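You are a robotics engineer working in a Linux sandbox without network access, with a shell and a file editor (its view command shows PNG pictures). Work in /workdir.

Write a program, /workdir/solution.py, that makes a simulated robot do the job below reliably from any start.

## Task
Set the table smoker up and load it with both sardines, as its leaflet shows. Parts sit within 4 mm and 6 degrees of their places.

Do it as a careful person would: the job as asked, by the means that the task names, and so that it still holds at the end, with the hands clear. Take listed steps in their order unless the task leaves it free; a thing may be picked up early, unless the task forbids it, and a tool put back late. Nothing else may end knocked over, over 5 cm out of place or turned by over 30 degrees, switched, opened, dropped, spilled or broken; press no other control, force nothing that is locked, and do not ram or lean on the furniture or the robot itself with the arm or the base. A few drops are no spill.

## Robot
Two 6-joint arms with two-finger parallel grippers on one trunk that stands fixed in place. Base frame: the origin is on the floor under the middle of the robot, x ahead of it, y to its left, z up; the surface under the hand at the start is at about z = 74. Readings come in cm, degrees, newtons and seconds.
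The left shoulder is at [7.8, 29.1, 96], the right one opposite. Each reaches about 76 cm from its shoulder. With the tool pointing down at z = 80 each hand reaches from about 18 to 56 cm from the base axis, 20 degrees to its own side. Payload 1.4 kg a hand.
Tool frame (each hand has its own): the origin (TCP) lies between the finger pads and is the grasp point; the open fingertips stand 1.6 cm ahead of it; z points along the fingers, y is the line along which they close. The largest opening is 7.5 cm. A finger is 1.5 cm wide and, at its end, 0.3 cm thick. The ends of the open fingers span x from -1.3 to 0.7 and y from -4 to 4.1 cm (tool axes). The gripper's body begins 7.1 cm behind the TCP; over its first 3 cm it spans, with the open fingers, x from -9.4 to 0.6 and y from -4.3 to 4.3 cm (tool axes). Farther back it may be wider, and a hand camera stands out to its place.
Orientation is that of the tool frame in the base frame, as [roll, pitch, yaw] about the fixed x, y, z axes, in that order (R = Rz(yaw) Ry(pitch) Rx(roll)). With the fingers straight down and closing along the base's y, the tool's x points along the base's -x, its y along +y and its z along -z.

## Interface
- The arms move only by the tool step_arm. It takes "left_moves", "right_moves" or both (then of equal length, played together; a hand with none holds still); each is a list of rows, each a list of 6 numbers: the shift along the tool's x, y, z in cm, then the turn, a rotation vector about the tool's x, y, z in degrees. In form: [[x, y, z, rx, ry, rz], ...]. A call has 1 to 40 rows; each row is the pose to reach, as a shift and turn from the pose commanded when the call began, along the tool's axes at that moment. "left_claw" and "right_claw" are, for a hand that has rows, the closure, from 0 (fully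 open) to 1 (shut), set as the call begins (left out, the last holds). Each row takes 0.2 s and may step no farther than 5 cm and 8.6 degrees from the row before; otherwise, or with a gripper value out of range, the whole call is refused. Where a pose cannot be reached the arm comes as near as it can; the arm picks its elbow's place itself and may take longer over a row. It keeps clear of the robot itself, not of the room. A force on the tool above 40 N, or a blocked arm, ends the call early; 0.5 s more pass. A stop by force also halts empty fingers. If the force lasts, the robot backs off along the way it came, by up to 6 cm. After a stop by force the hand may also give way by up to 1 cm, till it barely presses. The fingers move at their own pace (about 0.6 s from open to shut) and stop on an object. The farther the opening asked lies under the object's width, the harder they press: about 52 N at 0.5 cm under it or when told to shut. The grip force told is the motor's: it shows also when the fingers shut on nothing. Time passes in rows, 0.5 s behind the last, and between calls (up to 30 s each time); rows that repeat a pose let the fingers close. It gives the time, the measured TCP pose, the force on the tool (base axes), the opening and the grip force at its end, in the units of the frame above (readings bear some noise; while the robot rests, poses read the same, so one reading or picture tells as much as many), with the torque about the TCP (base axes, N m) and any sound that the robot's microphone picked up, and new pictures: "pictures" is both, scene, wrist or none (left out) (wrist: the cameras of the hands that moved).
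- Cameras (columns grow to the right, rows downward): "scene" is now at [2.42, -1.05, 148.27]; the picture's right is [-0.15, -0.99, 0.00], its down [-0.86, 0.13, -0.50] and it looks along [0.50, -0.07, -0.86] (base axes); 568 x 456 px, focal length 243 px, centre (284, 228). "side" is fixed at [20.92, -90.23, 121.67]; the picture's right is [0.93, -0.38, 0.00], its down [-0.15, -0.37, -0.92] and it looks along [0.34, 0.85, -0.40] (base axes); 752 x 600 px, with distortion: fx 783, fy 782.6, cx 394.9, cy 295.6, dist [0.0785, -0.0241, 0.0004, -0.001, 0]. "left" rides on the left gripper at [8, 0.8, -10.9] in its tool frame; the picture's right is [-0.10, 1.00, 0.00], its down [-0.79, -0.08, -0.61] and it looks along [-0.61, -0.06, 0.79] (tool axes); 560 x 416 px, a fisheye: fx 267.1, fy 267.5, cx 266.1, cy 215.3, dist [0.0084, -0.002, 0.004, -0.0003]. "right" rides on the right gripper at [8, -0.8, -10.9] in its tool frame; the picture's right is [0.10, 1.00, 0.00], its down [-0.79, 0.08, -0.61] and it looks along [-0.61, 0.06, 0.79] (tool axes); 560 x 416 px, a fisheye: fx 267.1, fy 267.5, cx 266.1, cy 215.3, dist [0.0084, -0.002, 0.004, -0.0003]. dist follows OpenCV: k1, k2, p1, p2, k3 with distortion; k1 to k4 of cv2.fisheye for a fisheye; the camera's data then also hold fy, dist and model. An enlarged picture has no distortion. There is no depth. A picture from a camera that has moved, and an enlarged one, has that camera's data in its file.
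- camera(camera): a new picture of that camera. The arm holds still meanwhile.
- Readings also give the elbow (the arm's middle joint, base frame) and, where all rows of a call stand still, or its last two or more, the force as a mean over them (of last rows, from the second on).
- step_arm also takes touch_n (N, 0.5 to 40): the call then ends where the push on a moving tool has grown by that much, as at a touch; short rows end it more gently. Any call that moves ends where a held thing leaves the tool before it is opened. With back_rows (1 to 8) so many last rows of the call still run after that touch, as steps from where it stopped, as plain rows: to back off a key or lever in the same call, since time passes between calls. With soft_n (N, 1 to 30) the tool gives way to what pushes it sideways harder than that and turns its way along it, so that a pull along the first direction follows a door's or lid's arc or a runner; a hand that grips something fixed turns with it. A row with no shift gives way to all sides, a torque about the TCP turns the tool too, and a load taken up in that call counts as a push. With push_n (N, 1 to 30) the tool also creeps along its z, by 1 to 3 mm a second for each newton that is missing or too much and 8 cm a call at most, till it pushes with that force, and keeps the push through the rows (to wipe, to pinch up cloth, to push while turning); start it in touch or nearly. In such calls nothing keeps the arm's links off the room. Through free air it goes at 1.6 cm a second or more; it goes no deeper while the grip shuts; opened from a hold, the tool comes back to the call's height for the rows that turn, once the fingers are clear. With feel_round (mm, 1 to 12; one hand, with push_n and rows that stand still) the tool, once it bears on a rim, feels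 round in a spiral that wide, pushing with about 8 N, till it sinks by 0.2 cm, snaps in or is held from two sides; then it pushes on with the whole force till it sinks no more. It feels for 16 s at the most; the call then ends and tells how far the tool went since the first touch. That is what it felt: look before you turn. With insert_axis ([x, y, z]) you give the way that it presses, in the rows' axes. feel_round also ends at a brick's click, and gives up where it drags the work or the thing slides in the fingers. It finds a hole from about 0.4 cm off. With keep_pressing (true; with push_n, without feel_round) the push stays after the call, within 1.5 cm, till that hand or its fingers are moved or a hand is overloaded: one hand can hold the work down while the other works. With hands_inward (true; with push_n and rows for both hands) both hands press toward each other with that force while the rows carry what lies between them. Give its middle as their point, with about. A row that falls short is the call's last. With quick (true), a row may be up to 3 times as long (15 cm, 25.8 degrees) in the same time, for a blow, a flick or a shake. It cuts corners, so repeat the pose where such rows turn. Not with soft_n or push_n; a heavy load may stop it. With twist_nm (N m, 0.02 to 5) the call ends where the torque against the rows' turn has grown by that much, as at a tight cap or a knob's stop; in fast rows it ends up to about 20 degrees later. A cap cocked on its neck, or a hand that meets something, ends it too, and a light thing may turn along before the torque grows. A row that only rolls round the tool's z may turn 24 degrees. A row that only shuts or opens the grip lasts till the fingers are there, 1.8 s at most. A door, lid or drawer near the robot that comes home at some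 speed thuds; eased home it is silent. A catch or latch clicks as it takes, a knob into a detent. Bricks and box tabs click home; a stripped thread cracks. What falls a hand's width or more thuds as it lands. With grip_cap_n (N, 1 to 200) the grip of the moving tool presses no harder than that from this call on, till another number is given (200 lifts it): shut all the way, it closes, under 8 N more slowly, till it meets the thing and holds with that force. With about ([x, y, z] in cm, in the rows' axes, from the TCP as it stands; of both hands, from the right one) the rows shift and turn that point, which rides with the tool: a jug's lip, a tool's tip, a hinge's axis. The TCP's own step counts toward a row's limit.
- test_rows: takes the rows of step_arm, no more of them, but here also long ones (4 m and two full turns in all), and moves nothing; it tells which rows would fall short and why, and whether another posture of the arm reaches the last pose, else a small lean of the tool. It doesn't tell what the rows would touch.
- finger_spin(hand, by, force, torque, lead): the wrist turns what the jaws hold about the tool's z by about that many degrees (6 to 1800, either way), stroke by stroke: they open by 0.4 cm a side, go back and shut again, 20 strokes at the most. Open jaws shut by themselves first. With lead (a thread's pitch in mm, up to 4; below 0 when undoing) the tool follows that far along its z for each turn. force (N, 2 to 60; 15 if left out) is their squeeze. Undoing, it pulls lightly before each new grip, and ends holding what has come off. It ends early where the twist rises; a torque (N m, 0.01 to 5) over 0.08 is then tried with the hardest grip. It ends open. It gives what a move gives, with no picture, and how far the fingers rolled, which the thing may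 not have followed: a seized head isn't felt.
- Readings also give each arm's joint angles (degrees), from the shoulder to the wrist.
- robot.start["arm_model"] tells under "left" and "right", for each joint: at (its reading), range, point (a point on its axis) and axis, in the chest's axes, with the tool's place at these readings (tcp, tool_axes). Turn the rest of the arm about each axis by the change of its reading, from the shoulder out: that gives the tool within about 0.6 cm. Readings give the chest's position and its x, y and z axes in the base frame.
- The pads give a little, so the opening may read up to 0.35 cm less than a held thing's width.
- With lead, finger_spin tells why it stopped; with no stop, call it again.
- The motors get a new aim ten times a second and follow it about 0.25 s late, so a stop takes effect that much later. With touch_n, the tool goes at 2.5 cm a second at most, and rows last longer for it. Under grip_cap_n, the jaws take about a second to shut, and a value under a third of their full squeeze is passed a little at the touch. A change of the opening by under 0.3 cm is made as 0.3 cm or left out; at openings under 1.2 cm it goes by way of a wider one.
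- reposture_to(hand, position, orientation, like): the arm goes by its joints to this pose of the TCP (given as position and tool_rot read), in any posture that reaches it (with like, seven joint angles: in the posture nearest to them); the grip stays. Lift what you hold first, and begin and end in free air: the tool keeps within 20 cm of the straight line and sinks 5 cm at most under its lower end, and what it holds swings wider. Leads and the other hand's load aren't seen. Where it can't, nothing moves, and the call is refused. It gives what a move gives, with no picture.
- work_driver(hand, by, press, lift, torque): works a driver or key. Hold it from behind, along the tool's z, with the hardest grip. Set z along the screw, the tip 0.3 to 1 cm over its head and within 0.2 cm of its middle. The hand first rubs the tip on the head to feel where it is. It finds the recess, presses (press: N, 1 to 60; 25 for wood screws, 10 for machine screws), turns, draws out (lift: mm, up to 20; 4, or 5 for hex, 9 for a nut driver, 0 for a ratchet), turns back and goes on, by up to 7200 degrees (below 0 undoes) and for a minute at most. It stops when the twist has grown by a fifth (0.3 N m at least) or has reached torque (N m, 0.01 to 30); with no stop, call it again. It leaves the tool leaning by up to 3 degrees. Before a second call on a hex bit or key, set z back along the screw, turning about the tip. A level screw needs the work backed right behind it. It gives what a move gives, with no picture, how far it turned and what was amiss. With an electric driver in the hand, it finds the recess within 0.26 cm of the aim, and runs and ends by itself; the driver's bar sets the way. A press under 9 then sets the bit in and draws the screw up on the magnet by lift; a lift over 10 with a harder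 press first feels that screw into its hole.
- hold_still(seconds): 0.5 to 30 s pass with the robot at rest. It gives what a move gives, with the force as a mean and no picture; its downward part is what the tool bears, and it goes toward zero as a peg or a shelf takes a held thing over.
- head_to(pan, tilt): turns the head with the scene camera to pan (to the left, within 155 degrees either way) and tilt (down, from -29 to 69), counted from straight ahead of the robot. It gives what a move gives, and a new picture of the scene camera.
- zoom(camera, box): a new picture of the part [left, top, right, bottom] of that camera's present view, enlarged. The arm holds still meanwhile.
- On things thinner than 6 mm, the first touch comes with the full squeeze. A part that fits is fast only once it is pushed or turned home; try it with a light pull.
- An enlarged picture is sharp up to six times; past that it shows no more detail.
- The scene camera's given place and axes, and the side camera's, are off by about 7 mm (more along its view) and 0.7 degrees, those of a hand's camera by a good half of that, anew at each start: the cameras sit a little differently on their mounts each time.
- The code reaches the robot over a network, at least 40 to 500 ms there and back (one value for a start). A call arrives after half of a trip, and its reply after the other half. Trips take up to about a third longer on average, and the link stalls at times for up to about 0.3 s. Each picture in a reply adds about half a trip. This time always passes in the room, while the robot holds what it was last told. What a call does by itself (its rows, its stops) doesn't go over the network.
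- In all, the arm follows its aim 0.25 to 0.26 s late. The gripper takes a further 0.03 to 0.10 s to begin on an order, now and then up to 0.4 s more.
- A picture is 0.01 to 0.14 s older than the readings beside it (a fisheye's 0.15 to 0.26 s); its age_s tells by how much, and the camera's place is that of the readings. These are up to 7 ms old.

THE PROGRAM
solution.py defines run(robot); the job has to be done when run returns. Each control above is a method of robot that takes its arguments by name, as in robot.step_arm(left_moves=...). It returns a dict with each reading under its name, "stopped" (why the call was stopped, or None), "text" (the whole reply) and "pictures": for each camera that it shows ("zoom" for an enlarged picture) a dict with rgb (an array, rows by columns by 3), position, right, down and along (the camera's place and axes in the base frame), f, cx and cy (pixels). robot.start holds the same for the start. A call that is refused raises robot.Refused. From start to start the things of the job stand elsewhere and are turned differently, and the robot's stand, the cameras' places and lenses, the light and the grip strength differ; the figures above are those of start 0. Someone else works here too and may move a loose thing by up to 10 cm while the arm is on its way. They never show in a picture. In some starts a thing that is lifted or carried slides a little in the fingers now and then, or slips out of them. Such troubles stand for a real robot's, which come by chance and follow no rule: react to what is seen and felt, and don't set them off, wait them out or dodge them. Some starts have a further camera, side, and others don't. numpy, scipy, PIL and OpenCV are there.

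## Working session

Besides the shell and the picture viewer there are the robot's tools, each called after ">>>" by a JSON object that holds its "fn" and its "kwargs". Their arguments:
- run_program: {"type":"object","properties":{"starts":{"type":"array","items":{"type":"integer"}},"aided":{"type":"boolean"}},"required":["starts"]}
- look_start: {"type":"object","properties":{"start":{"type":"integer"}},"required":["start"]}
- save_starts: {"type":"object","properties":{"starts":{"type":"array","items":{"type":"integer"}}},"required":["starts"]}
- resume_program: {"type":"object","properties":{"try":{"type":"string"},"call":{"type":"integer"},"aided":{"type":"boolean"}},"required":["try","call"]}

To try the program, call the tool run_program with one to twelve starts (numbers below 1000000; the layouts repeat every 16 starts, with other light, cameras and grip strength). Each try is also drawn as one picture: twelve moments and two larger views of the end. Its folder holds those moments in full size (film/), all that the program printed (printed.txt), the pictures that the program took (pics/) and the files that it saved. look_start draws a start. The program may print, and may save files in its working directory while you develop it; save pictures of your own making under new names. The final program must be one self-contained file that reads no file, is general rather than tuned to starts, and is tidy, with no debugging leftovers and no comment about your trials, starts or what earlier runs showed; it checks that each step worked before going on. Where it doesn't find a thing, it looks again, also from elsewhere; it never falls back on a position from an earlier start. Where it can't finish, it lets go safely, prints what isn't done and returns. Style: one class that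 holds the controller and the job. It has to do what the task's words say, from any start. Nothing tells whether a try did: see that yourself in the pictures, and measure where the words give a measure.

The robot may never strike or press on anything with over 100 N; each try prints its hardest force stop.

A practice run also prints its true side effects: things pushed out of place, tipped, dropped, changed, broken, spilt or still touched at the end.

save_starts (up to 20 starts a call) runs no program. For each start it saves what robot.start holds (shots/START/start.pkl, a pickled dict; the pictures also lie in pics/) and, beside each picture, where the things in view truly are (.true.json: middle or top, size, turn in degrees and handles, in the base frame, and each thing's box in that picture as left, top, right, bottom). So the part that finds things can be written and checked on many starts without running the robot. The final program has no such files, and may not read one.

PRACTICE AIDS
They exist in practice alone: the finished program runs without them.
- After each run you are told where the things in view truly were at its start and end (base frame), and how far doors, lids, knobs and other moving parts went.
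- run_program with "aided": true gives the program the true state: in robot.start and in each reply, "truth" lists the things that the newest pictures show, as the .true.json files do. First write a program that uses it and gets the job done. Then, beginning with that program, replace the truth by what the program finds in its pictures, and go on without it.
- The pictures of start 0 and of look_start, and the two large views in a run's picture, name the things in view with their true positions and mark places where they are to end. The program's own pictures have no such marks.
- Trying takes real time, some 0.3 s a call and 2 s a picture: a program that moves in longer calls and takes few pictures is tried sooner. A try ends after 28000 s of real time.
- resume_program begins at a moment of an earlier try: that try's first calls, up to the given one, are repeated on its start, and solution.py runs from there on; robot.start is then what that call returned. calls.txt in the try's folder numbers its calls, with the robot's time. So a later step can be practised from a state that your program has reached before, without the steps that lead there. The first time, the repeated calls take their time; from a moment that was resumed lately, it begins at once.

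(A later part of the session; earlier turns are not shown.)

```bash
cd /workdir; cat src/p4_plan.py
```

```text
# ---------------------------------------------------------------- grasps

# Where each part belongs: on what and how high above that one's foot. On its way down it passes gates, narrow places
# that high above its seat (0: it is lined up once more before it lands), with this clearance. Its height, as the cameras
# tell it, may be off by slack, and while it is held it seems nearer to the robot by bias.
Seat = namedtuple('Seat', 'support height gates clearance slack bias')
SEATS = {
    'burner': Seat('stand', .6, (.7,), .2, .38, -.03),
    'pan': Seat('stand', 6.2, (1.2,), .2, .6, .08),
    'cup': Seat('pan', .33, (7.45, .55), .2, .38, 0),
    'plate': Seat('pan', .33, (7.45, 3.7, 0), .3, .7, .1),
    'rack': Seat('pan', 4, (3.8, 0), .3, .7, .06),
    'sardine': Seat('pan', 4.4, (3.4, 0), .25, .6, 0),
    'lid': Seat('pan', 7.05, (.75,), .3, .38, .03),
}
STEPS = ('burner', 'pan', 'cup', 'plate', 'rack', 'sardine 1', 'sardine 2', 'lid')
SARDINE_OFFSET = 2.82
ROUND = ('burner', 'cup')
HEADINGS = {'burner': 1, 'cup': 1, 'sardine': 360}  # the turn after which a part looks the same, if not 180
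FOOT = {what: np.array(mirrored([corner])) for what, corner in (
    ('stand', (9.8, 6.4, 0)), ('burner', (0, 0, 0)), ('cup', (0, 0, 0)), ('pan', (9.2, 5.8, 0)), ('plate', (7.65, 5.3, 0)),
    ('rack', (8.7, 5.3, 0)), ('sardine', (3.5, .2, .8)), ('lid', (8.7, 5.3, 0)))}

# Holds: where on the part, how high the fingertips, the camera's sides, the width held, the opening to come with,
# how far the fingers reach over it, and a cost.
ALL_SIDES = tuple(range(0, 360, 15))
HOLDS = {
    'stand': [((0, 0), .55, ALL_SIDES, 6.2, 7.5, .7, 0)],
    'burner': [((0, 0), 1.15, ALL_SIDES, 5, 6.2, 1.35, 0)],
    'cup': [((0, 0), .8, ALL_SIDES, 4.5, 5.4, 1.2, 0)],
    'lid': [((0, 0), 1.7, ALL_SIDES, 2.8, 4.4, 2, 0)],
    'pan': [((x, y), 5.4, (0, 180), .2, 2, 2.4, .08 * x * x) for x in (-4, -2, 0, 2, 4) for y in (-5.7, 5.7)],
    'plate': [((x, 0), 2.6, (0, 180), .36, 1.8, .8, .5 * x * x) for x in (-1, 0, 1)] + [((0, 0), 2.6, (90, 270), 4, 5, .8, .6)],
    'rack': [((x, 0), 1, (0, 180), .3, 1.8, 2, .4 * x * x) for x in (-1, 0, 1)] + [((0, 0), 1.2, (90, 270), 4.9, 5.9, 1.8, .6)],
    'sardine': [((x, 0), .15, (0, 180), 2.8, 3.3, 1.3, .3 * (x + 1.2) ** 2) for x in (-2.2, -1.2, -.2)],
    'sardine askew': [((x, 0), .15, (0, 180), width, width + .5, 1.3, cost) for x, width, cost in ((-4.6, 2.3, .8), (-1.2, 2.8, 0), (4.2, 1.5, .8))],
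    'plate overturned': [((x, y), -1.9, (90, 270), .27, 2, 1.9, 0) for x in (-7.52, 7.52) for y in (-4.3, 4.3)],
}
# Grasps of one family differ only by a turn that leaves the part looking the same.
Grasp = namedtuple('Grasp', 'pose depth width opening cost family')
LEANS, TOPPLED_LEANS = list(range(-10, 51, 5)), [-80, -70, -60, -50, -40, 65, 75, 85, 95]
TWISTS = list(itertools.product(range(-24, 25, 8), (-12, 0, 12)))  # about the upright and about a fish's length


def make_grasps(what):
    grasps, families = [], {}
    leans, twists = LEANS + TOPPLED_LEANS * (what in ROUND), TWISTS if what == 'sardine askew' else [(0, 0)]
    leans, over = (range(-60, 61, 5), np.diag([1., -1, -1, 1])) if what == 'plate overturned' else (leans, EYE)
    for (x, y), tips, sides, width, opening, depth, cost in HOLDS[what]:
        for side, lean, (skew, roll) in itertools.product(sides, leans, twists):
            axes, wide = turn([np.radians(roll), 0, 0]) @ tool((0, 0, 0), side + skew, lean)[:3, :3], opening + .04 * abs(skew)
            lowest = min((axes @ [edge, end * wide / 2, 1.6])[2] for edge in (.7, -.5) for end in (-1, 1))
            place = np.array([x, y, 0]) - axes @ [.1, 0, 1.6 - depth / 2]
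            same = (x, y, side) if kind(what) == 'sardine' else () if what in ROUND else min((x, y, side), (-x, -y, (side + 180) % 360))
            grasps.append(Grasp(over @ pose((*place[:2], tips - lowest), axes), depth, width, wide,
                                cost + ((lean - 10) ** 2 + skew ** 2 + 3 * roll ** 2) / 900, families.setdefault((same, lean), len(families))))
    return sorted(grasps, key=lambda grasp: grasp.family)


def hull(opening):
    """Points on the fingers, the gripper's body and its camera, in the tool frame."""
    finger = ((1.6, .7, -.5, .2), (.8, .75, -1.3, .33), (-.1, .8, -2.2, .47), (-1, .9, -3, .6), (-1.8, .95, -3.8, .9),
              (-2.5, 1, -4.5, 1.2), (-3.5, 1.05, -6, 1.6), (-4.2, 1.1, -9.2, 1.9), (-5.3, 1.1, -9.3, 2.35))
    points = [(x, side * (opening / 2 + y), z) for z, front, back, thick in finger for side in (-1, 1)
              for x in np.linspace(back, front, 2 + int((front - back) / 1.4)) for y in (0, thick)]
    points += itertools.product(np.linspace(-9.4, .8, 5), np.linspace(-4.3, 4.3, 5), (-6.3, -8))
    points += itertools.product(range(0, 8), (-1, 1), (-11.3,))
    points += [(8.7 + x, y, z - 11.8) for x, z in ((-1.4, 0), (1.4, 0), (0, 1.4), (0, -1.4)) for y in (-1.8, 1.8)]
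    return np.array(points, float)


GRASPS = {what: make_grasps(what) for what in HOLDS}
GRASP_POSES = {what: np.array([grasp.pose for grasp in grasps]) for what, grasps in GRASPS.items()}
GRASP_COSTS = {what: np.array([grasp.cost for grasp in grasps]) for what, grasps in GRASPS.items()}
GRASP_HULLS = {what: np.array([apply(grasp.pose, hull(grasp.opening)) for grasp in grasps]) for what, grasps in GRASPS.items()}
FAMILIES = {what: grasps[-1].family + 1 for what, grasps in GRASPS.items()}
TALLEST = 8
BERTH = .03 + .05 * np.maximum(np.linalg.norm(hull(0) - [0, 0, 1.6], axis=1) - 1, 0)


def by_family(what, costs):
    return costs.reshape(costs.shape[:-1] + (FAMILIES[what], -1))


def others(layout, *names):
    return [(kind(name), T) for name, T in layout.items() if name not in names]


def crowding(what, T, things):
    """A cost for each grasp of a part at T among things; infinite where the hand doesn't fit."""
    points = apply(T, GRASP_HULLS[what])
    free = np.minimum(room(points, things + [(what, T)] * (what in SHAPES)), points[..., 2] - TABLE)
    spare = ((free - BERTH) / (2 * BERTH))[:, BERTH > .3].min(1)
    costs = .4 * np.clip(1 - spare, 0, 1) ** 2 + .8 * (free < BERTH).any(1) + GRASP_COSTS[what] / 2
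    if kind(what) == 'sardine':  # no fin or wall may come between the fingers
        spans = np.array([np.linspace(*apply(T @ grasp.pose, mirrored([(.1, grasp.opening / 2, .6)], (1,))), 30) for grasp in GRASPS[what]])
        costs[room(spans, things).min(1) == 0] = np.inf
    return np.where((free > .65 * BERTH).all(1), costs, np.inf)


def beyond(points, ground):
    """How far points are outside the known table, where other things may stand; toward the robot there are none."""
    planes = ground[ground[:, 0] > -.5]
    return (points[..., :2] @ planes[:, :2].T + planes[:, 2]).max(-1)


def trespass(points, ground):
    """A cost for a hand whose points are low over the unknown table."""
    return .5 * (np.maximum(beyond(points, ground) - 3.5, 0) * (points[..., 2] < TABLE + TALLEST + 2.5)).max(-1)


def access(what, T, things, rise, shunned=()):
    """A cost for each hand and grasp of a part at T, from where it has to go up by rise. It is higher near the
    shunned pairs of hand and tool pose."""
    poses = T @ GRASP_POSES[what]
    costs = np.array([np.maximum(strain(hand, poses), strain(hand, flat(z=rise) @ poses)) for hand in HANDS])
    for hand, failed in shunned:
        costs[HANDS.index(hand)] += .7 * np.exp(-((poses - failed) ** 2 * [4, 4, 4, .05]).sum((1, 2)))
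    return costs + crowding(what, T, things)


def survey(what, places, crowded):
    """Like access for many places at once, by place, hand and family, with one crowding for all."""
    usable = np.isfinite(crowded)
    costs = np.full((len(places), 2, len(crowded)), np.inf)
    for h, hand in enumerate(HANDS):
        near = np.linalg.norm(places[:, :2, 3] - SHOULDER[hand][:2], axis=1) < 72
        costs[np.ix_(near, [h], usable)] = (strain(hand, places[near, None] @ GRASP_POSES[what][usable]) + crowded[usable])[:, None]
    return by_family(what, costs).min(-1)


# ---------------------------------------------------------------- plans

Transfer = namedtuple('Transfer', 'cost hand grasp goal')
Slide = namedtuple('Slide', 'cost route')
TOLL, DETOUR, CRAMPED = 1.5, 3.0, 16.0


def seat_pose(name, layout, flip=0):
    """Where a part belongs, its support being where the layout has it."""
    seat = SEATS[kind(name)]
    offset = {'sardine 1': SARDINE_OFFSET, 'sardine 2': -SARDINE_OFFSET}.get(name, 0)
    return layout[seat.support] @ flat(yaw=flip) @ flat(0, offset, seat.height)


def rise(name):
    return SEATS[kind(name)].gates[0] + 1


def handled_as(name, T):
    return 'plate overturned' if name == 'plate' and tilt(T) > TOPPLED else kind(name)


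def transfer(name, layout, goal, lift, ground, shunned=()):
    """The best hand and grasp to take a part to goal, and that goal turned as the grasp will bring it."""
    what, things = handled_as(name, layout[name]), others(layout, name)
    pick, place = (by_family(what, access(what, T, things, up, shunned) + trespass(apply(T, GRASP_HULLS[what]), ground))
                   for T, up in ((layout[name], 3), (goal, lift)))
    costs = pick.min(-1) + place.min(-1)
    h, family = np.unravel_index(costs.argmin(), costs.shape)
    taken, given = (GRASPS[what][family * pick.shape[-1] + side[h, family].argmin()] for side in (pick, place))
    return Transfer(costs.min(), HANDS[h], taken, goal @ given.pose @ inv(taken.pose))


def clear_at(what, places, things, ground, margin):
    """At which places a part would stand on the known table with that much room around it."""
    x, y = HALF_SIZE[what]
    ring = [(a, b) for a in np.linspace(-x, x, 9) for b in np.linspace(-y, y, 7)]
    points = apply(places, np.array([(a, b, .5) for a, b in ring]))
    on_table = (points[..., :2] @ ground[:, :2].T + ground[:, 2]).max((1, 2)) < 0
    result = on_table.copy()
    for other, T in things:
        local = np.abs(apply(inv(T), points.reshape(-1, 3))[:, :2]).reshape(len(places), -1, 2)
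        result &= np.linalg.norm(np.maximum(local - HALF_SIZE[other], 0), axis=-1).min(1) > margin
    return result


def free_places(name, layout, ground):
    yaws = range(0, HEADINGS.get(kind(name), 180), 20)
    places = np.array([flat(x, y, TABLE, yaw) for x in np.arange(24, 64, 2.) for y in np.arange(-40, 41, 2.) for yaw in yaws])
    return places[clear_at(kind(name), places, others(layout, name), ground, 1.2)]


def resting_place(name, layout, ground, hand, grasp, near):
    """A free place on the table, not far from near, where the hand can put down what it holds."""
    places = free_places(name, layout, ground)
    places = np.vstack([places @ flat(yaw=yaw) for yaw in range(0, 360, 30 if kind(name) in ROUND else 180)])
    costs = strain(hand, places @ grasp.pose) + .1 * np.linalg.norm(places[:, :2, 3] - near[:2, 3], axis=1)
    for index in np.argsort(costs)[:200]:
        points = apply(places[index] @ grasp.pose, hull(grasp.opening))
        if costs[index] < np.inf and room(points, others(layout, name)).min() > .8 and not trespass(points, ground):
            return places[index]
    return near


def stopover(name, layout, goal, ground, shunned):
    """A transfer to a free place on the table from where the part can better be taken to goal."""
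    what, things = kind(name), others(layout, name)
    places = free_places(name, layout, ground)
    there = survey(what, places, crowding(what, flat(z=TABLE), []))
    first = (there + by_family(what, access(what, layout[name], things, 3)).min(-1)).min((1, 2))
    second = (there + by_family(what, access(what, goal, things, rise(name))).min(-1)).min((1, 2))
    plans = [Transfer(np.inf, None, None, None)]
    for index in np.argsort(first + second)[:40:4]:
        plan = transfer(name, layout, places[index], 3, ground, shunned)
        onward = transfer(name, {**layout, name: plan.goal}, goal, rise(name), ground, shunned)
        plans.append(plan._replace(cost=plan.cost + onward.cost))
    return min(plans, key=lambda plan: plan.cost)


def tipped(what, roll, pitch=0):
    """A part tipped that far about its x and its y, its lowest point at zero."""
    T = pose(axes=turn(np.radians([roll, pitch, 0])))
    return flat(z=-apply(T, SKELETON[what])[:, 2].min()) @ T


def tumbles(what):
    """Ways in which a part may lie after a fall."""
    if what in ROUND:
        return [tipped(what, roll) for roll in (0, 30, 90)]
    if what == 'sardine':
        return [tipped(what, 0, pitch) for pitch in (0, -20, 20)]
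    return [tipped(what, roll) for roll in (0, 20, 40, 60, 85, 155, 175)] + [tipped(what, 0, pitch) for pitch in (18, 36)]


def fallen(what, T, things):
    """Where a part lands if it falls straight down from T."""
    falls = np.arange(0, 30, .2)
    points = apply(T, SKELETON[what]) - falls[:, None, None] * [0, 0, 1]
    return flat(z=-falls[np.argmax(np.minimum(room(points, things), points[..., 2] - TABLE).min(1) < .1)]) @ T


def could_rest(what, T, things):
    """Whether a part at T is borne by the table or by things, and isn't sunk into them."""
    points = apply(T, SKELETON[what])
    sunk = points[:, 2].min() < TABLE - 1 or (room(points + [0, 0, 1], things) == 0).mean() > .35
    return not sunk and T[2, 3] - fallen(what, T, things)[2, 3] < 2


def at_rest(T):
    """A round part rocked from T onto its foot or its side, whichever is nearer."""
    axis, lying = T[:3, 2], tilt(T) > TOPPLED
    about = np.cross([0, 0, 1], axis)
    return nudge(T, np.r_[0, 0, 0, about / (np.linalg.norm(about) + 1e-9) * np.radians(90 * lying - tilt(T))])


def righting(name, layout, ground, shunned):
    """A transfer that turns a toppled part so far that it drops on its foot, or an upturned cup onto its side.
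    Where that can't be done, it lays the part as it is where it can."""
    what, held, things = kind(name), handled_as(name, layout[name]), others(layout, name)
    pick, spots = by_family(held, access(held, layout[name], things, 3)).min(-1), free_places(name, layout, ground)
    slants = {58: 1, 180: 4.5} if what == 'plate' else {25: 1.2, 42: 2.1, 90: 4.5} if tilt(layout[name]) > TOPPLED else {80: 0, 0: 4.5}
    plans, onward = [Transfer(np.inf, None, None, None)], np.inf
    for slant, cost in slants.items():
        stance = flat(y=-1.5 * (slant == 58)) @ tipped(what, slant)
        places = np.vstack([spots @ flat(yaw=yaw) @ stance for yaw in range(0, 360, 30 if what in ROUND else 180)])
        there = survey(held, places, crowding(held, flat(z=TABLE) @ stance, []))
        rest = cost + np.where(slant % 90, 0, (there + onward).min((1, 2))) + .04 * np.abs(places[:, 0, 3] - 40)
        rest += 3 * np.maximum(2 - room(apply(places, SKELETON[what]), things).min(1), 0)
        onward = np.minimum(onward, cost + there.min(0))
        for index in np.argsort((there + pick).min((1, 2)) + rest)[:240:10 if what in ROUND else 4]:
            plan = transfer(name, layout, places[index], 3, ground, shunned)
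            plans.append(plan._replace(cost=plan.cost + rest[index]))
    return min(plans, key=lambda plan: plan.cost)


def aside(name, layout, ground):
    """A transfer to a free place on the table that leaves more room round the stand."""
    places = free_places(name, layout, ground)
    gaps = np.linalg.norm(apply(places, SKELETON[kind(name)])[..., :2] - layout['stand'][:2, 3], axis=-1).min(1)
    plans = [transfer(name, layout, place, 3, ground) for place in places[np.argsort(-gaps)[:8]]]
    return next((plan for plan in plans if plan.cost < DETOUR), Transfer(np.inf, None, None, None))


def with_stand_at(T, layout, done):
    motion = T @ inv(layout['stand'])
    return {name: motion @ place if name == 'stand' or name in done else place for name, place in layout.items()}


def outlook(layout, done, stands, flips):
    """What each step still to do would cost, by pose of the stand and step."""
    layout, columns = dict(layout), {}
    motions = stands @ inv(layout['stand'])
    built = ['stand'] + list(done)
    for name in (name for name in STEPS if name not in done):
        what, goals = kind(name), [seat_pose(name, layout, flip) for flip in (flips if kind(name) == 'sardine' else [0])]
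        pick = by_family(what, access(what, layout[name], others(layout, name, *built[:len(built) * (len(stands) > 1)]), 3)).min(-1)
        crowded = crowding(what, goals[0], [(kind(part), layout[part]) for part in built])
        place = np.array([survey(what, flat(z=rise(name)) @ motions @ goal, crowded) for goal in goals])
        columns[name] = np.minimum((place + pick).min((2, 3)), place.min((2, 3)) + DETOUR + pick.min())
        layout[name] = goals[0]
        built.append(name)
    costs = np.stack([np.broadcast_to(column, (len(flips), len(stands))) for column in columns.values()], -1)
    best = np.minimum(costs, 20).sum(-1).argmin(0)
    return costs[best, np.arange(len(stands))], np.array(flips)[best]


def burden(costs):
    return np.minimum(costs, 20).sum(-1)


def best_slide(layout, done, ground, flips):
    """The least cost of the steps still to do, and the poses along which the stand is to be slid for that."""
    start = layout['stand']
    stay = Slide(burden(outlook(layout, done, start[None], flips)[0])[0] + 2 * DETOUR * (tilt(start) > 2), [])
    if stay.cost < TOLL + .4 * (len(STEPS) - len(done)):
        return stay
    cells = list(itertools.product(range(-11, 4), range(-13, 14), range(-8, 9)))
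    places = np.array([flat(start[0, 3] + 1.75 * i, start[1, 3] + 1.75 * j, TABLE, heading(start) + 15 * k) for i, j, k in cells])
    things = others(layout, 'stand', *done)
    near = np.min([np.linalg.norm(places[:, :2, 3] - SHOULDER[hand][:2], axis=1) for hand in HANDS], axis=0) < 65
    free = {cell: place for cell, place, ok in zip(cells, places, near & clear_at('stand', places, things, ground, .9)) if ok}
    tight = dict(zip(free, ~clear_at('stand', np.reshape(list(free.values()), (-1, 4, 4)), things, ground, 1.8)))
    routes, queue = {}, [(0., (0, 0, 0), [])]
    while queue:
        length, cell, route = heapq.heappop(queue)
        if cell not in routes:
            routes[cell] = length, route
            for step in itertools.product((-1, 0, 1), repeat=3):
                after = tuple(np.add(cell, step))
                if after in free and after not in routes:
                    heapq.heappush(queue, (length + np.linalg.norm(step) + tight[after], after, route + [after]))
    ends = [cell for cell in routes if any(cell) and sum(cell) % 2 == 0]
    if not ends:
        return stay
    effort = TOLL + np.array([.1 * routes[cell][0] + .6 * tight[cell] for cell in ends])
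    rough = effort + burden(outlook(layout, done, np.array([free[cell] for cell in ends]), flips)[0])
    slides = [stay]
    for index in np.argsort(rough)[:12:2]:
        route = [free[cell] for cell in routes[ends[index]][1]]
        costs = outlook(with_stand_at(route[-1], layout, done), done, route[-1][None], flips)[0]
        slides.append(Slide(effort[index] + burden(costs)[0], route))
    return min(slides, key=lambda slide: slide.cost)


def clearing(layout, done, ground, flips, cost):
    """A loose part and its transfer aside, if a slide of the stand then beats this cost."""
    best = None
    for name in ('plate', 'rack', 'cup', 'pan', 'lid'):
        plan = aside(name, layout, ground)
        if plan.cost < np.inf:
            total = DETOUR + plan.cost + best_slide({**layout, name: plan.goal}, done, ground, flips).cost
            if total < cost:
                best, cost = (name, plan), total
    return best


def stroke(layout, done, route, shunned):
    """The hand and grasp to move the stand by, and as much of the route as that grasp can follow."""
    costs = []
    for T in [layout['stand']] + route:
        moved = with_stand_at(T, layout, done)
        costs.append(access('stand', T, others(moved, 'stand'), 1 if costs else 3, shunned))
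    worst = np.maximum.accumulate(costs)
    count = max([n for n in range(1, len(route) + 1) if worst[n].min() < 4], default=0)
    h, index = np.unravel_index((worst[count] + np.mean(costs[:count + 1], axis=0)).argmin(), worst[count].shape)
    return HANDS[h], GRASPS['stand'][index], route[:count]


def known_table(layout):
    """Half-planes (a x + b y + c < 0) around where the parts stand, and a little farther behind the stand."""
    corners = [apply(T, np.c_[mirrored([(*HALF_SIZE[kind(name)], 0)])]) for name, T in layout.items()]
    behind = layout['stand'][:3, 3] + [[12.5, -7, 0], [12.5, 7, 0]]
    planes = ConvexHull(np.vstack(corners + [behind])[:, :2]).equations
    return planes - [0, 0, 1]
```

```bash
cd /workdir; python3 -c "import black" 2>&1; python3 -c "import yapf" 2>&1; python3 -c "import pyflakes" 2>&1; python3 -c "import autopep8" 2>&1; for n in 100 120 125 130 140; do echo $n $(awk -v n=$n 'length>n' dev/main.py | wc -l); done
python3 - <<'E'
import ast,re,collections
s=open('/workdir/dev/main.py').read()
t=ast.parse(s)
names=collections.Counter(re.findall(r'[A-Za-z_][A-Za-z_0-9]*',s))
defs=[]
for n in ast.walk(t):
    if isinstance(n,(ast.FunctionDef,ast.ClassDef)): defs.append(n.name)
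    if isinstance(n,ast.Name) and isinstance(n.ctx,ast.Store): defs.append(n.id)
    if isinstance(n,ast.Attribute) and isinstance(n.ctx,ast.Store): defs.append(n.attr)
    if isinstance(n,ast.alias): defs.append(n.name)
print([d for d in set(defs) if names[d]<2])
# unused locals / args
for f in ast.walk(t):
    if isinstance(f,ast.FunctionDef):
        st={n.id for n in ast.walk(f) if isinstance(n,ast.Name) and isinstance(n.ctx,ast.Store)}|{a.arg for a in f.args.args}
        ld={n.id for n in ast.walk(f) if isinstance(n,ast.Name) and isinstance(n.ctx,ast.Load)}
        u=st-ld-{'_'}
        if u: print(f.name,u)
# shadowing of module-level functions
top={n.name for n in t.body if isinstance(n,ast.FunctionDef)}
for f in ast.walk(t):
    if isinstance(f,ast.FunctionDef):
        st={n.id for n in ast.walk(f) if isinstance(n,ast.Name) and isinstance(n.ctx,ast.Store)}|{a.arg for a in f.args.args}
        if st&top: print('shadow',f.name,st&top)
E
```

```text
Traceback (most recent call last):
  File "<string>", line 1, in <module>
    import black
ModuleNotFoundError: No module named 'black'
Traceback (most recent call last):
  File "<string>", line 1, in <module>
    import yapf
ModuleNotFoundError: No module named 'yapf'
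Traceback (most recent call last):
  File "<string>", line 1, in <module>
    import pyflakes
ModuleNotFoundError: No module named 'pyflakes'
Traceback (most recent call last):
  File "<string>", line 1, in <module>
    import autopep8
ModuleNotFoundError: No module named 'autopep8'
100 285
120 83
125 57
130 32
140 9
['numpy', '__init__']
candidates {'score'}
shadow distance {'upright'}
shadow access {'rise'}
shadow is_near {'upright'}
shadow trim {'beyond'}
```

```bash
cd /workdir; cp -r src src_bak12; for f in src/p?_*.py; do awk -v f=$(basename $f | cut -c2) 'length>120{print f":"NR": "$0}' $f; done
```

```text
1:89: HAND_CORNERS = np.array([(x, side * y, z) for x, y, z in ((10, 2, -12), (1, 4.5, -7), (-9.4, 4.5, -7)) for side in (-1, 1)])
1:141:     steps = [np.r_[toward * max(0, .4 * (n - 4)), np.radians(min(n, 4)) * np.cross([0, 0, 1], toward)] for n in np.arange(0, 24, .5)]
2:6: # should see none. Boxes and tubes (inner radius, outer radius, z0, z1) hide what is behind them, lattices other parts only.
2:50:     rims = [line for size in ((9.2, 5.8, 7.8), (9, 5.6, 7.8), (9.2, 5.8, 0), (9, 5.57, .33)) for line in rectangle(*size, .4)]
2:71:                  lattices=[((-8.7, -5.3, 0), (8.7, 5.3, .25))], gaps=mirrored([((x, -4.5, .2), (x, 4.5, .2)) for x in (9.1, 9.4)], (0,)))
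2:85:               for z0, z1, back, thick in ((0, 1.6, -2, .5), (-1.5, 0, -3.4, .8), (-3, -1.5, -5, 1.4), (-6, -3, -9.4, 2.4))]
2:86:     return Shape(boxes=mirrored(finger, (1,)) + [((-9.4, -4.5, -9), (1, 4.5, -5.5)), ((-7.3, -2.9, -17), (-1.5, 2.9, -7))])
2:92:     link = flat(*apply(T, [-ROLL_OFFSET, 0, -HAND]), swing) @ pose(axes=turn(np.radians([0, shoulder + elbow + wrist, 0])))
2:95:             (Shape(boxes=[((-3.3, -2.3, -25), (1.5, 2.3, 2))]), link @ pose((0, 0, -WRIST), turn(np.radians([0, -wrist, 0]))))]
2:111:     'tray': Shape(lines=rectangle(8, 6.25, .8, 1.2) + rectangle(7.75, 6, .9, 1.2), boxes=[((-7.7, -6, 0), (7.7, 6, .25))],
2:112:                   lattices=mirrored([((7.75, -6.25, 0), (8, 6.25, .9))], (0,)) + mirrored([((-8, 6, 0), (8, 6.25, .9))], (1,))),
2:113:     'sardine': Shape(lines=mirrored(path((5.2, .42, .8), (7.03, 1.41, .8), (5.77, 0, .8)), (1,)) + path((-6.8, -.15, .8), (-6.8, .15, .8)),
2:114:                      body=[(-6.8, .15), (-6.55, .38), (-5.6, .85), (-4, 1.19), (-1.7, 1.33), (1, 1.23), (3.3, .84), (5.2, .31)],
2:115:                      boxes=[((-4, -.8, .35), (1, .8, 1.25))], lattices=[((-5, -1.3, .5), (2.5, 1.3, 1.1)), ((-6.8, -.9, 0), (6.8, .9, 1.6))]),
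2:126:     """Points along the shape's edges as seen from eye, their directions, and a number for each edge, below zero for gaps."""
2:134:             lines.append(ends + r / far * (r / far * toward + side * np.sqrt(1 - (r / far) ** 2) * np.cross(axis, toward)))
2:138:             a = np.arctan2(z, y) + side * np.arccos(np.clip((r + np.gradient(r, x) * (eye[0] - x)) / np.hypot(y, z), -.8, .8))
2:163:         a, b = ((boxes[:, 0] - grow - points[:, None]) / ray[:, None], (boxes[:, 1] + grow - points[:, None]) / ray[:, None])
3:89:     return pixels, np.c_[-along[:, 1], along[:, 0]], np.concatenate([slope, np.cross((placed - T[:3, 3])[:, None], slope)], -1)
3:121:             steps = random.standard_normal((tries, 6)) @ np.linalg.cholesky(np.linalg.inv(2 * np.eye(6) + stiffness / blur ** 2)).T
3:122:             pool = np.vstack([pool, pool[(random.random(tries) ** 2 * len(pool)).astype(int)] + steps * random.uniform(.3, 1.2, (tries, 1))])
3:123:         x, y = (np.clip(pixels[:, i] + (pool - best) @ slope[:, i].T + .5, 0, size - 1).astype(int) for i, size in enumerate((width, height)))
3:125:         score = gain[picture['nearest'].ravel()[(direction_bins(normals) * height + y) * width + x]] @ signs(numbers) / len(points)
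3:151:     points that met an edge, a finer score, and the evidence on the nudge from T0 as an information matrix and vector."""
3:164:         weighted = across.T * weight * (numbers >= 0) / variance / (1 + offset ** 2 / (4 * variance)) ** 2 / (2 + size[edge] / 4)
3:168:     return Match(T, met.sum() / max(len(met), 1), np.mean(signs(numbers) / (1 + offset ** 2)), len(met), information, pull)
3:174:     own, other = (linearised(picture, B, *seen_edges(picture, shapes, B, blockers, 3000)[:2]) for shapes, B in ((members, T), (known, EYE)))
4:6: # that high above its seat (0: it is lined up once more before it lands), with this clearance. Its height, as the cameras
4:23:     ('stand', (9.8, 6.4, 0)), ('burner', (0, 0, 0)), ('cup', (0, 0, 0)), ('pan', (9.2, 5.8, 0)), ('plate', (7.65, 5.3, 0)),
4:35:     'plate': [((x, 0), 2.6, (0, 180), .36, 1.8, .8, .5 * x * x) for x in (-1, 0, 1)] + [((0, 0), 2.6, (90, 270), 4, 5, .8, .6)],
4:36:     'rack': [((x, 0), 1, (0, 180), .3, 1.8, 2, .4 * x * x) for x in (-1, 0, 1)] + [((0, 0), 1.2, (90, 270), 4.9, 5.9, 1.8, .6)],
4:38:     'sardine askew': [((x, 0), .15, (0, 180), width, width + .5, 1.3, cost) for x, width, cost in ((-4.6, 2.3, .8), (-1.2, 2.8, 0), (4.2, 1.5, .8))],
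4:53:             axes, wide = turn([np.radians(roll), 0, 0]) @ tool((0, 0, 0), side + skew, lean)[:3, :3], opening + .04 * abs(skew)
4:56:             same = (x, y, side) if kind(what) == 'sardine' else () if what in ROUND else min((x, y, side), (-x, -y, (side + 180) % 360))
4:58:                                 cost + ((lean - 10) ** 2 + skew ** 2 + 3 * roll ** 2) / 900, families.setdefault((same, lean), len(families))))
4:77: GRASP_HULLS = {what: np.array([apply(grasp.pose, hull(grasp.opening)) for grasp in grasps]) for what, grasps in GRASPS.items()}
4:98:         spans = np.array([np.linspace(*apply(T @ grasp.pose, mirrored([(.1, grasp.opening / 2, .6)], (1,))), 30) for grasp in GRASPS[what]])
4:130:         costs[np.ix_(near, [h], usable)] = (strain(hand, places[near, None] @ GRASP_POSES[what][usable]) + crowded[usable])[:, None]
4:182:     places = np.array([flat(x, y, TABLE, yaw) for x in np.arange(24, 64, 2.) for y in np.arange(-40, 41, 2.) for yaw in yaws])
4:225:     return [tipped(what, roll) for roll in (0, 20, 40, 60, 85, 155, 175)] + [tipped(what, 0, pitch) for pitch in (18, 36)]
4:254:     slants = {58: 1, 180: 4.5} if what == 'plate' else {25: 1.2, 42: 2.1, 90: 4.5} if tilt(layout[name]) > TOPPLED else {80: 0, 0: 4.5}
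4:288:         what, goals = kind(name), [seat_pose(name, layout, flip) for flip in (flips if kind(name) == 'sardine' else [0])]
4:289:         pick = by_family(what, access(what, layout[name], others(layout, name, *built[:len(built) * (len(stands) > 1)]), 3)).min(-1)
4:311:     places = np.array([flat(start[0, 3] + 1.75 * i, start[1, 3] + 1.75 * j, TABLE, heading(start) + 15 * k) for i, j, k in cells])
4:314:     free = {cell: place for cell, place, ok in zip(cells, places, near & clear_at('stand', places, things, ground, .9)) if ok}
5:129:                 T = pose(reply[hand + '_position'], Rotation.from_euler('xyz', reply[hand + '_tool_rot'], degrees=True).as_matrix())
5:134:                     self.doubt(hand, spread(.05 * moved + .012 * way + .004 * angle, .15 * moved + .025 * way + .015 * angle))
5:145:         shown = [name for name, T in self.layout().items() if in_view(picture, apply(eye @ T, SKELETON[kind(name)])).mean() > .15]
5:146:         shown.sort(key=lambda name: np.linalg.norm((eye @ self.world(name))[:3, 3]) + 50 * (name in focus) + 50 * (name in self.unsure))
5:180:         blockers = [(gripper_shape(self.opening[hand]), eye @ self.world(hand), .15 if camera.startswith(hand) else .5) for hand in HANDS]
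5:181:         blockers += [(shape, eye @ T, .5) for hand in HANDS if not camera.startswith(hand) for shape, T in arm_shapes(hand, self.world(hand))]
5:193:             leeway = sum(effect[:, self.slot[frame]] @ self.leeway(frame) @ effect[:, self.slot[frame]].T for frame in suspects)
5:197:                     if looser.score * min(1, looser.count / found.count) > found.score + margin and looser.share > .9 * least:
5:202:             floor = spread(.12, .5) if len(members) > 1 else spread((.03, .03, .3), .25) if camera == 'scene' else spread(.02, .12)
5:209:         """On its side, the cup's frame is turned to point to its top; standing, it points up even if the cup doesn't."""
5:218:         found = match(picture, [(fingers_shape(self.opening[hand]), EYE)], self.relative(camera, hand)[0], self.uncertainty(camera, hand))
5:269:         return [(SHAPES[kind(part)], self.relative(name, part)[0]) for part in self.group(name)] or [(SHAPES[kind(name)], EYE)]
5:273:         poses before it is turned about the upright and shifted along the table. The edges of things don't count for it."""
5:283:                 share = fit.share - (.7 * borrowed(picture, members, fit.pose, known) if known and fit.share > least else 0)
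5:289:         return {name for name, place in self.layout().items() if not (self.holder(name) or name in self.lost or name in ignored)
5:303:             T = flat(*(T[:2, 3] + (eye[:2, 3] - T[:2, 3]) * (level - T[2, 3]) / (eye[2, 3] - T[2, 3])), level, heading(T))
5:324:             self.find_near(name, camera, eye, views, [flat(z=level) @ T for level in levels for T in tumbles(kind(name))], 26)
5:331:         for seen, picture in self.offers(name, eye, [view for view in views if np.diff(view[-1])[::2].min() > 2], stances, loose, things):
5:334:                 if self.confirm(name, camera, self.close_up([(name, T)]) if camera == 'scene' else picture, T, loose, True):
5:363:         heights = [(forward(hand, q + step) @ self.local[self.hold.name])[2, 3] for step in np.vstack([np.zeros(6), np.eye(6)])]
5:368:         friction, and both are learnt from where the moves end. A long lead is eased off at the end; friction then holds."""
5:427:         points = np.vstack([hull(self.opening[hand])] + [apply(inv(start) @ self.world(name), SKELETON[kind(name)]) for name in load])
5:430:         strays = [apply(self.world(part), SKELETON[kind(part)])[:, 2].max() - TABLE for name in self.lost - set(load) for part in self.group(name)]
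5:446:             self.note(self.robot.reposture_to(hand=hand, position=PARKED[hand][:3, 3].tolist(), orientation=orientation.tolist()))
5:455:         return np.linalg.norm(shifts[:, :2], axis=1).max() < sideways and abs(shifts[:, 2].mean()) < upright and np.ptp(shifts[:, 2]) < 2.6 * upright
5:458:         """Shifts points of a hand or its load toward goal by a small step, turning only joints that are worth their stiction.
5:464:         effects = [np.r_[((apply(T, riding) - apply(now, riding)) * weights).ravel(), TURN_WEIGHT * between(now, T)[3:]] for T in stepped]
5:473:                 plans.append((((slope @ step - wanted) ** 2).sum() + .5 * ((slope * STICTION)[:, used] ** 2).sum() + beyond, step))
5:503:         """Lowers points of a hand or its load bit by bit to above(level), keeping them in line. Ends early on contact."""
5:586:         """Looks at the load and at what it is to stand on. A small load, which is easily hidden, is told by its width."""
5:688:         away = -self.world(hand)[:3, 2] if grasp.pose[2, 2] > .3 else np.array([0, 0, 1])  # from under a part, straight back
5:746:         if what == 'sardine' and 'rack' in self.underneath(layout[name]) and crowding(what, layout[name], others(layout, name)).min() == np.inf:
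5:756:         if from_afar and self.parent[name] is None and (name == 'pan' or name == 'burner' and plan.cost > 2) and self.arrange():
5:835:             self.put_down(resting_place(name, self.layout(), self.ground, hand, grasp._replace(pose=inv(self.local[name])), origin))
5:846:                 if name == 'rack' and name not in self.unsure and self.offset(name)[0] > .5:  # one wire taken for the next
5:847:                     self.put(name, support, inv(self.world(support)) @ self.nearest_seat(name), spread((.2, .2, .02), (.1, .1, 1)))
5:859:         if (tilt(self.local[name]) < 4.5 if kind(name) in ROUND else np.ptp(heights) < .55) and abs(heights.mean()) < slack:
5:868:         actions = [lambda: self.hold and self.can_carry_off() and self.put_down(self.hold.origin), lambda: self.hold and self.release()]
```

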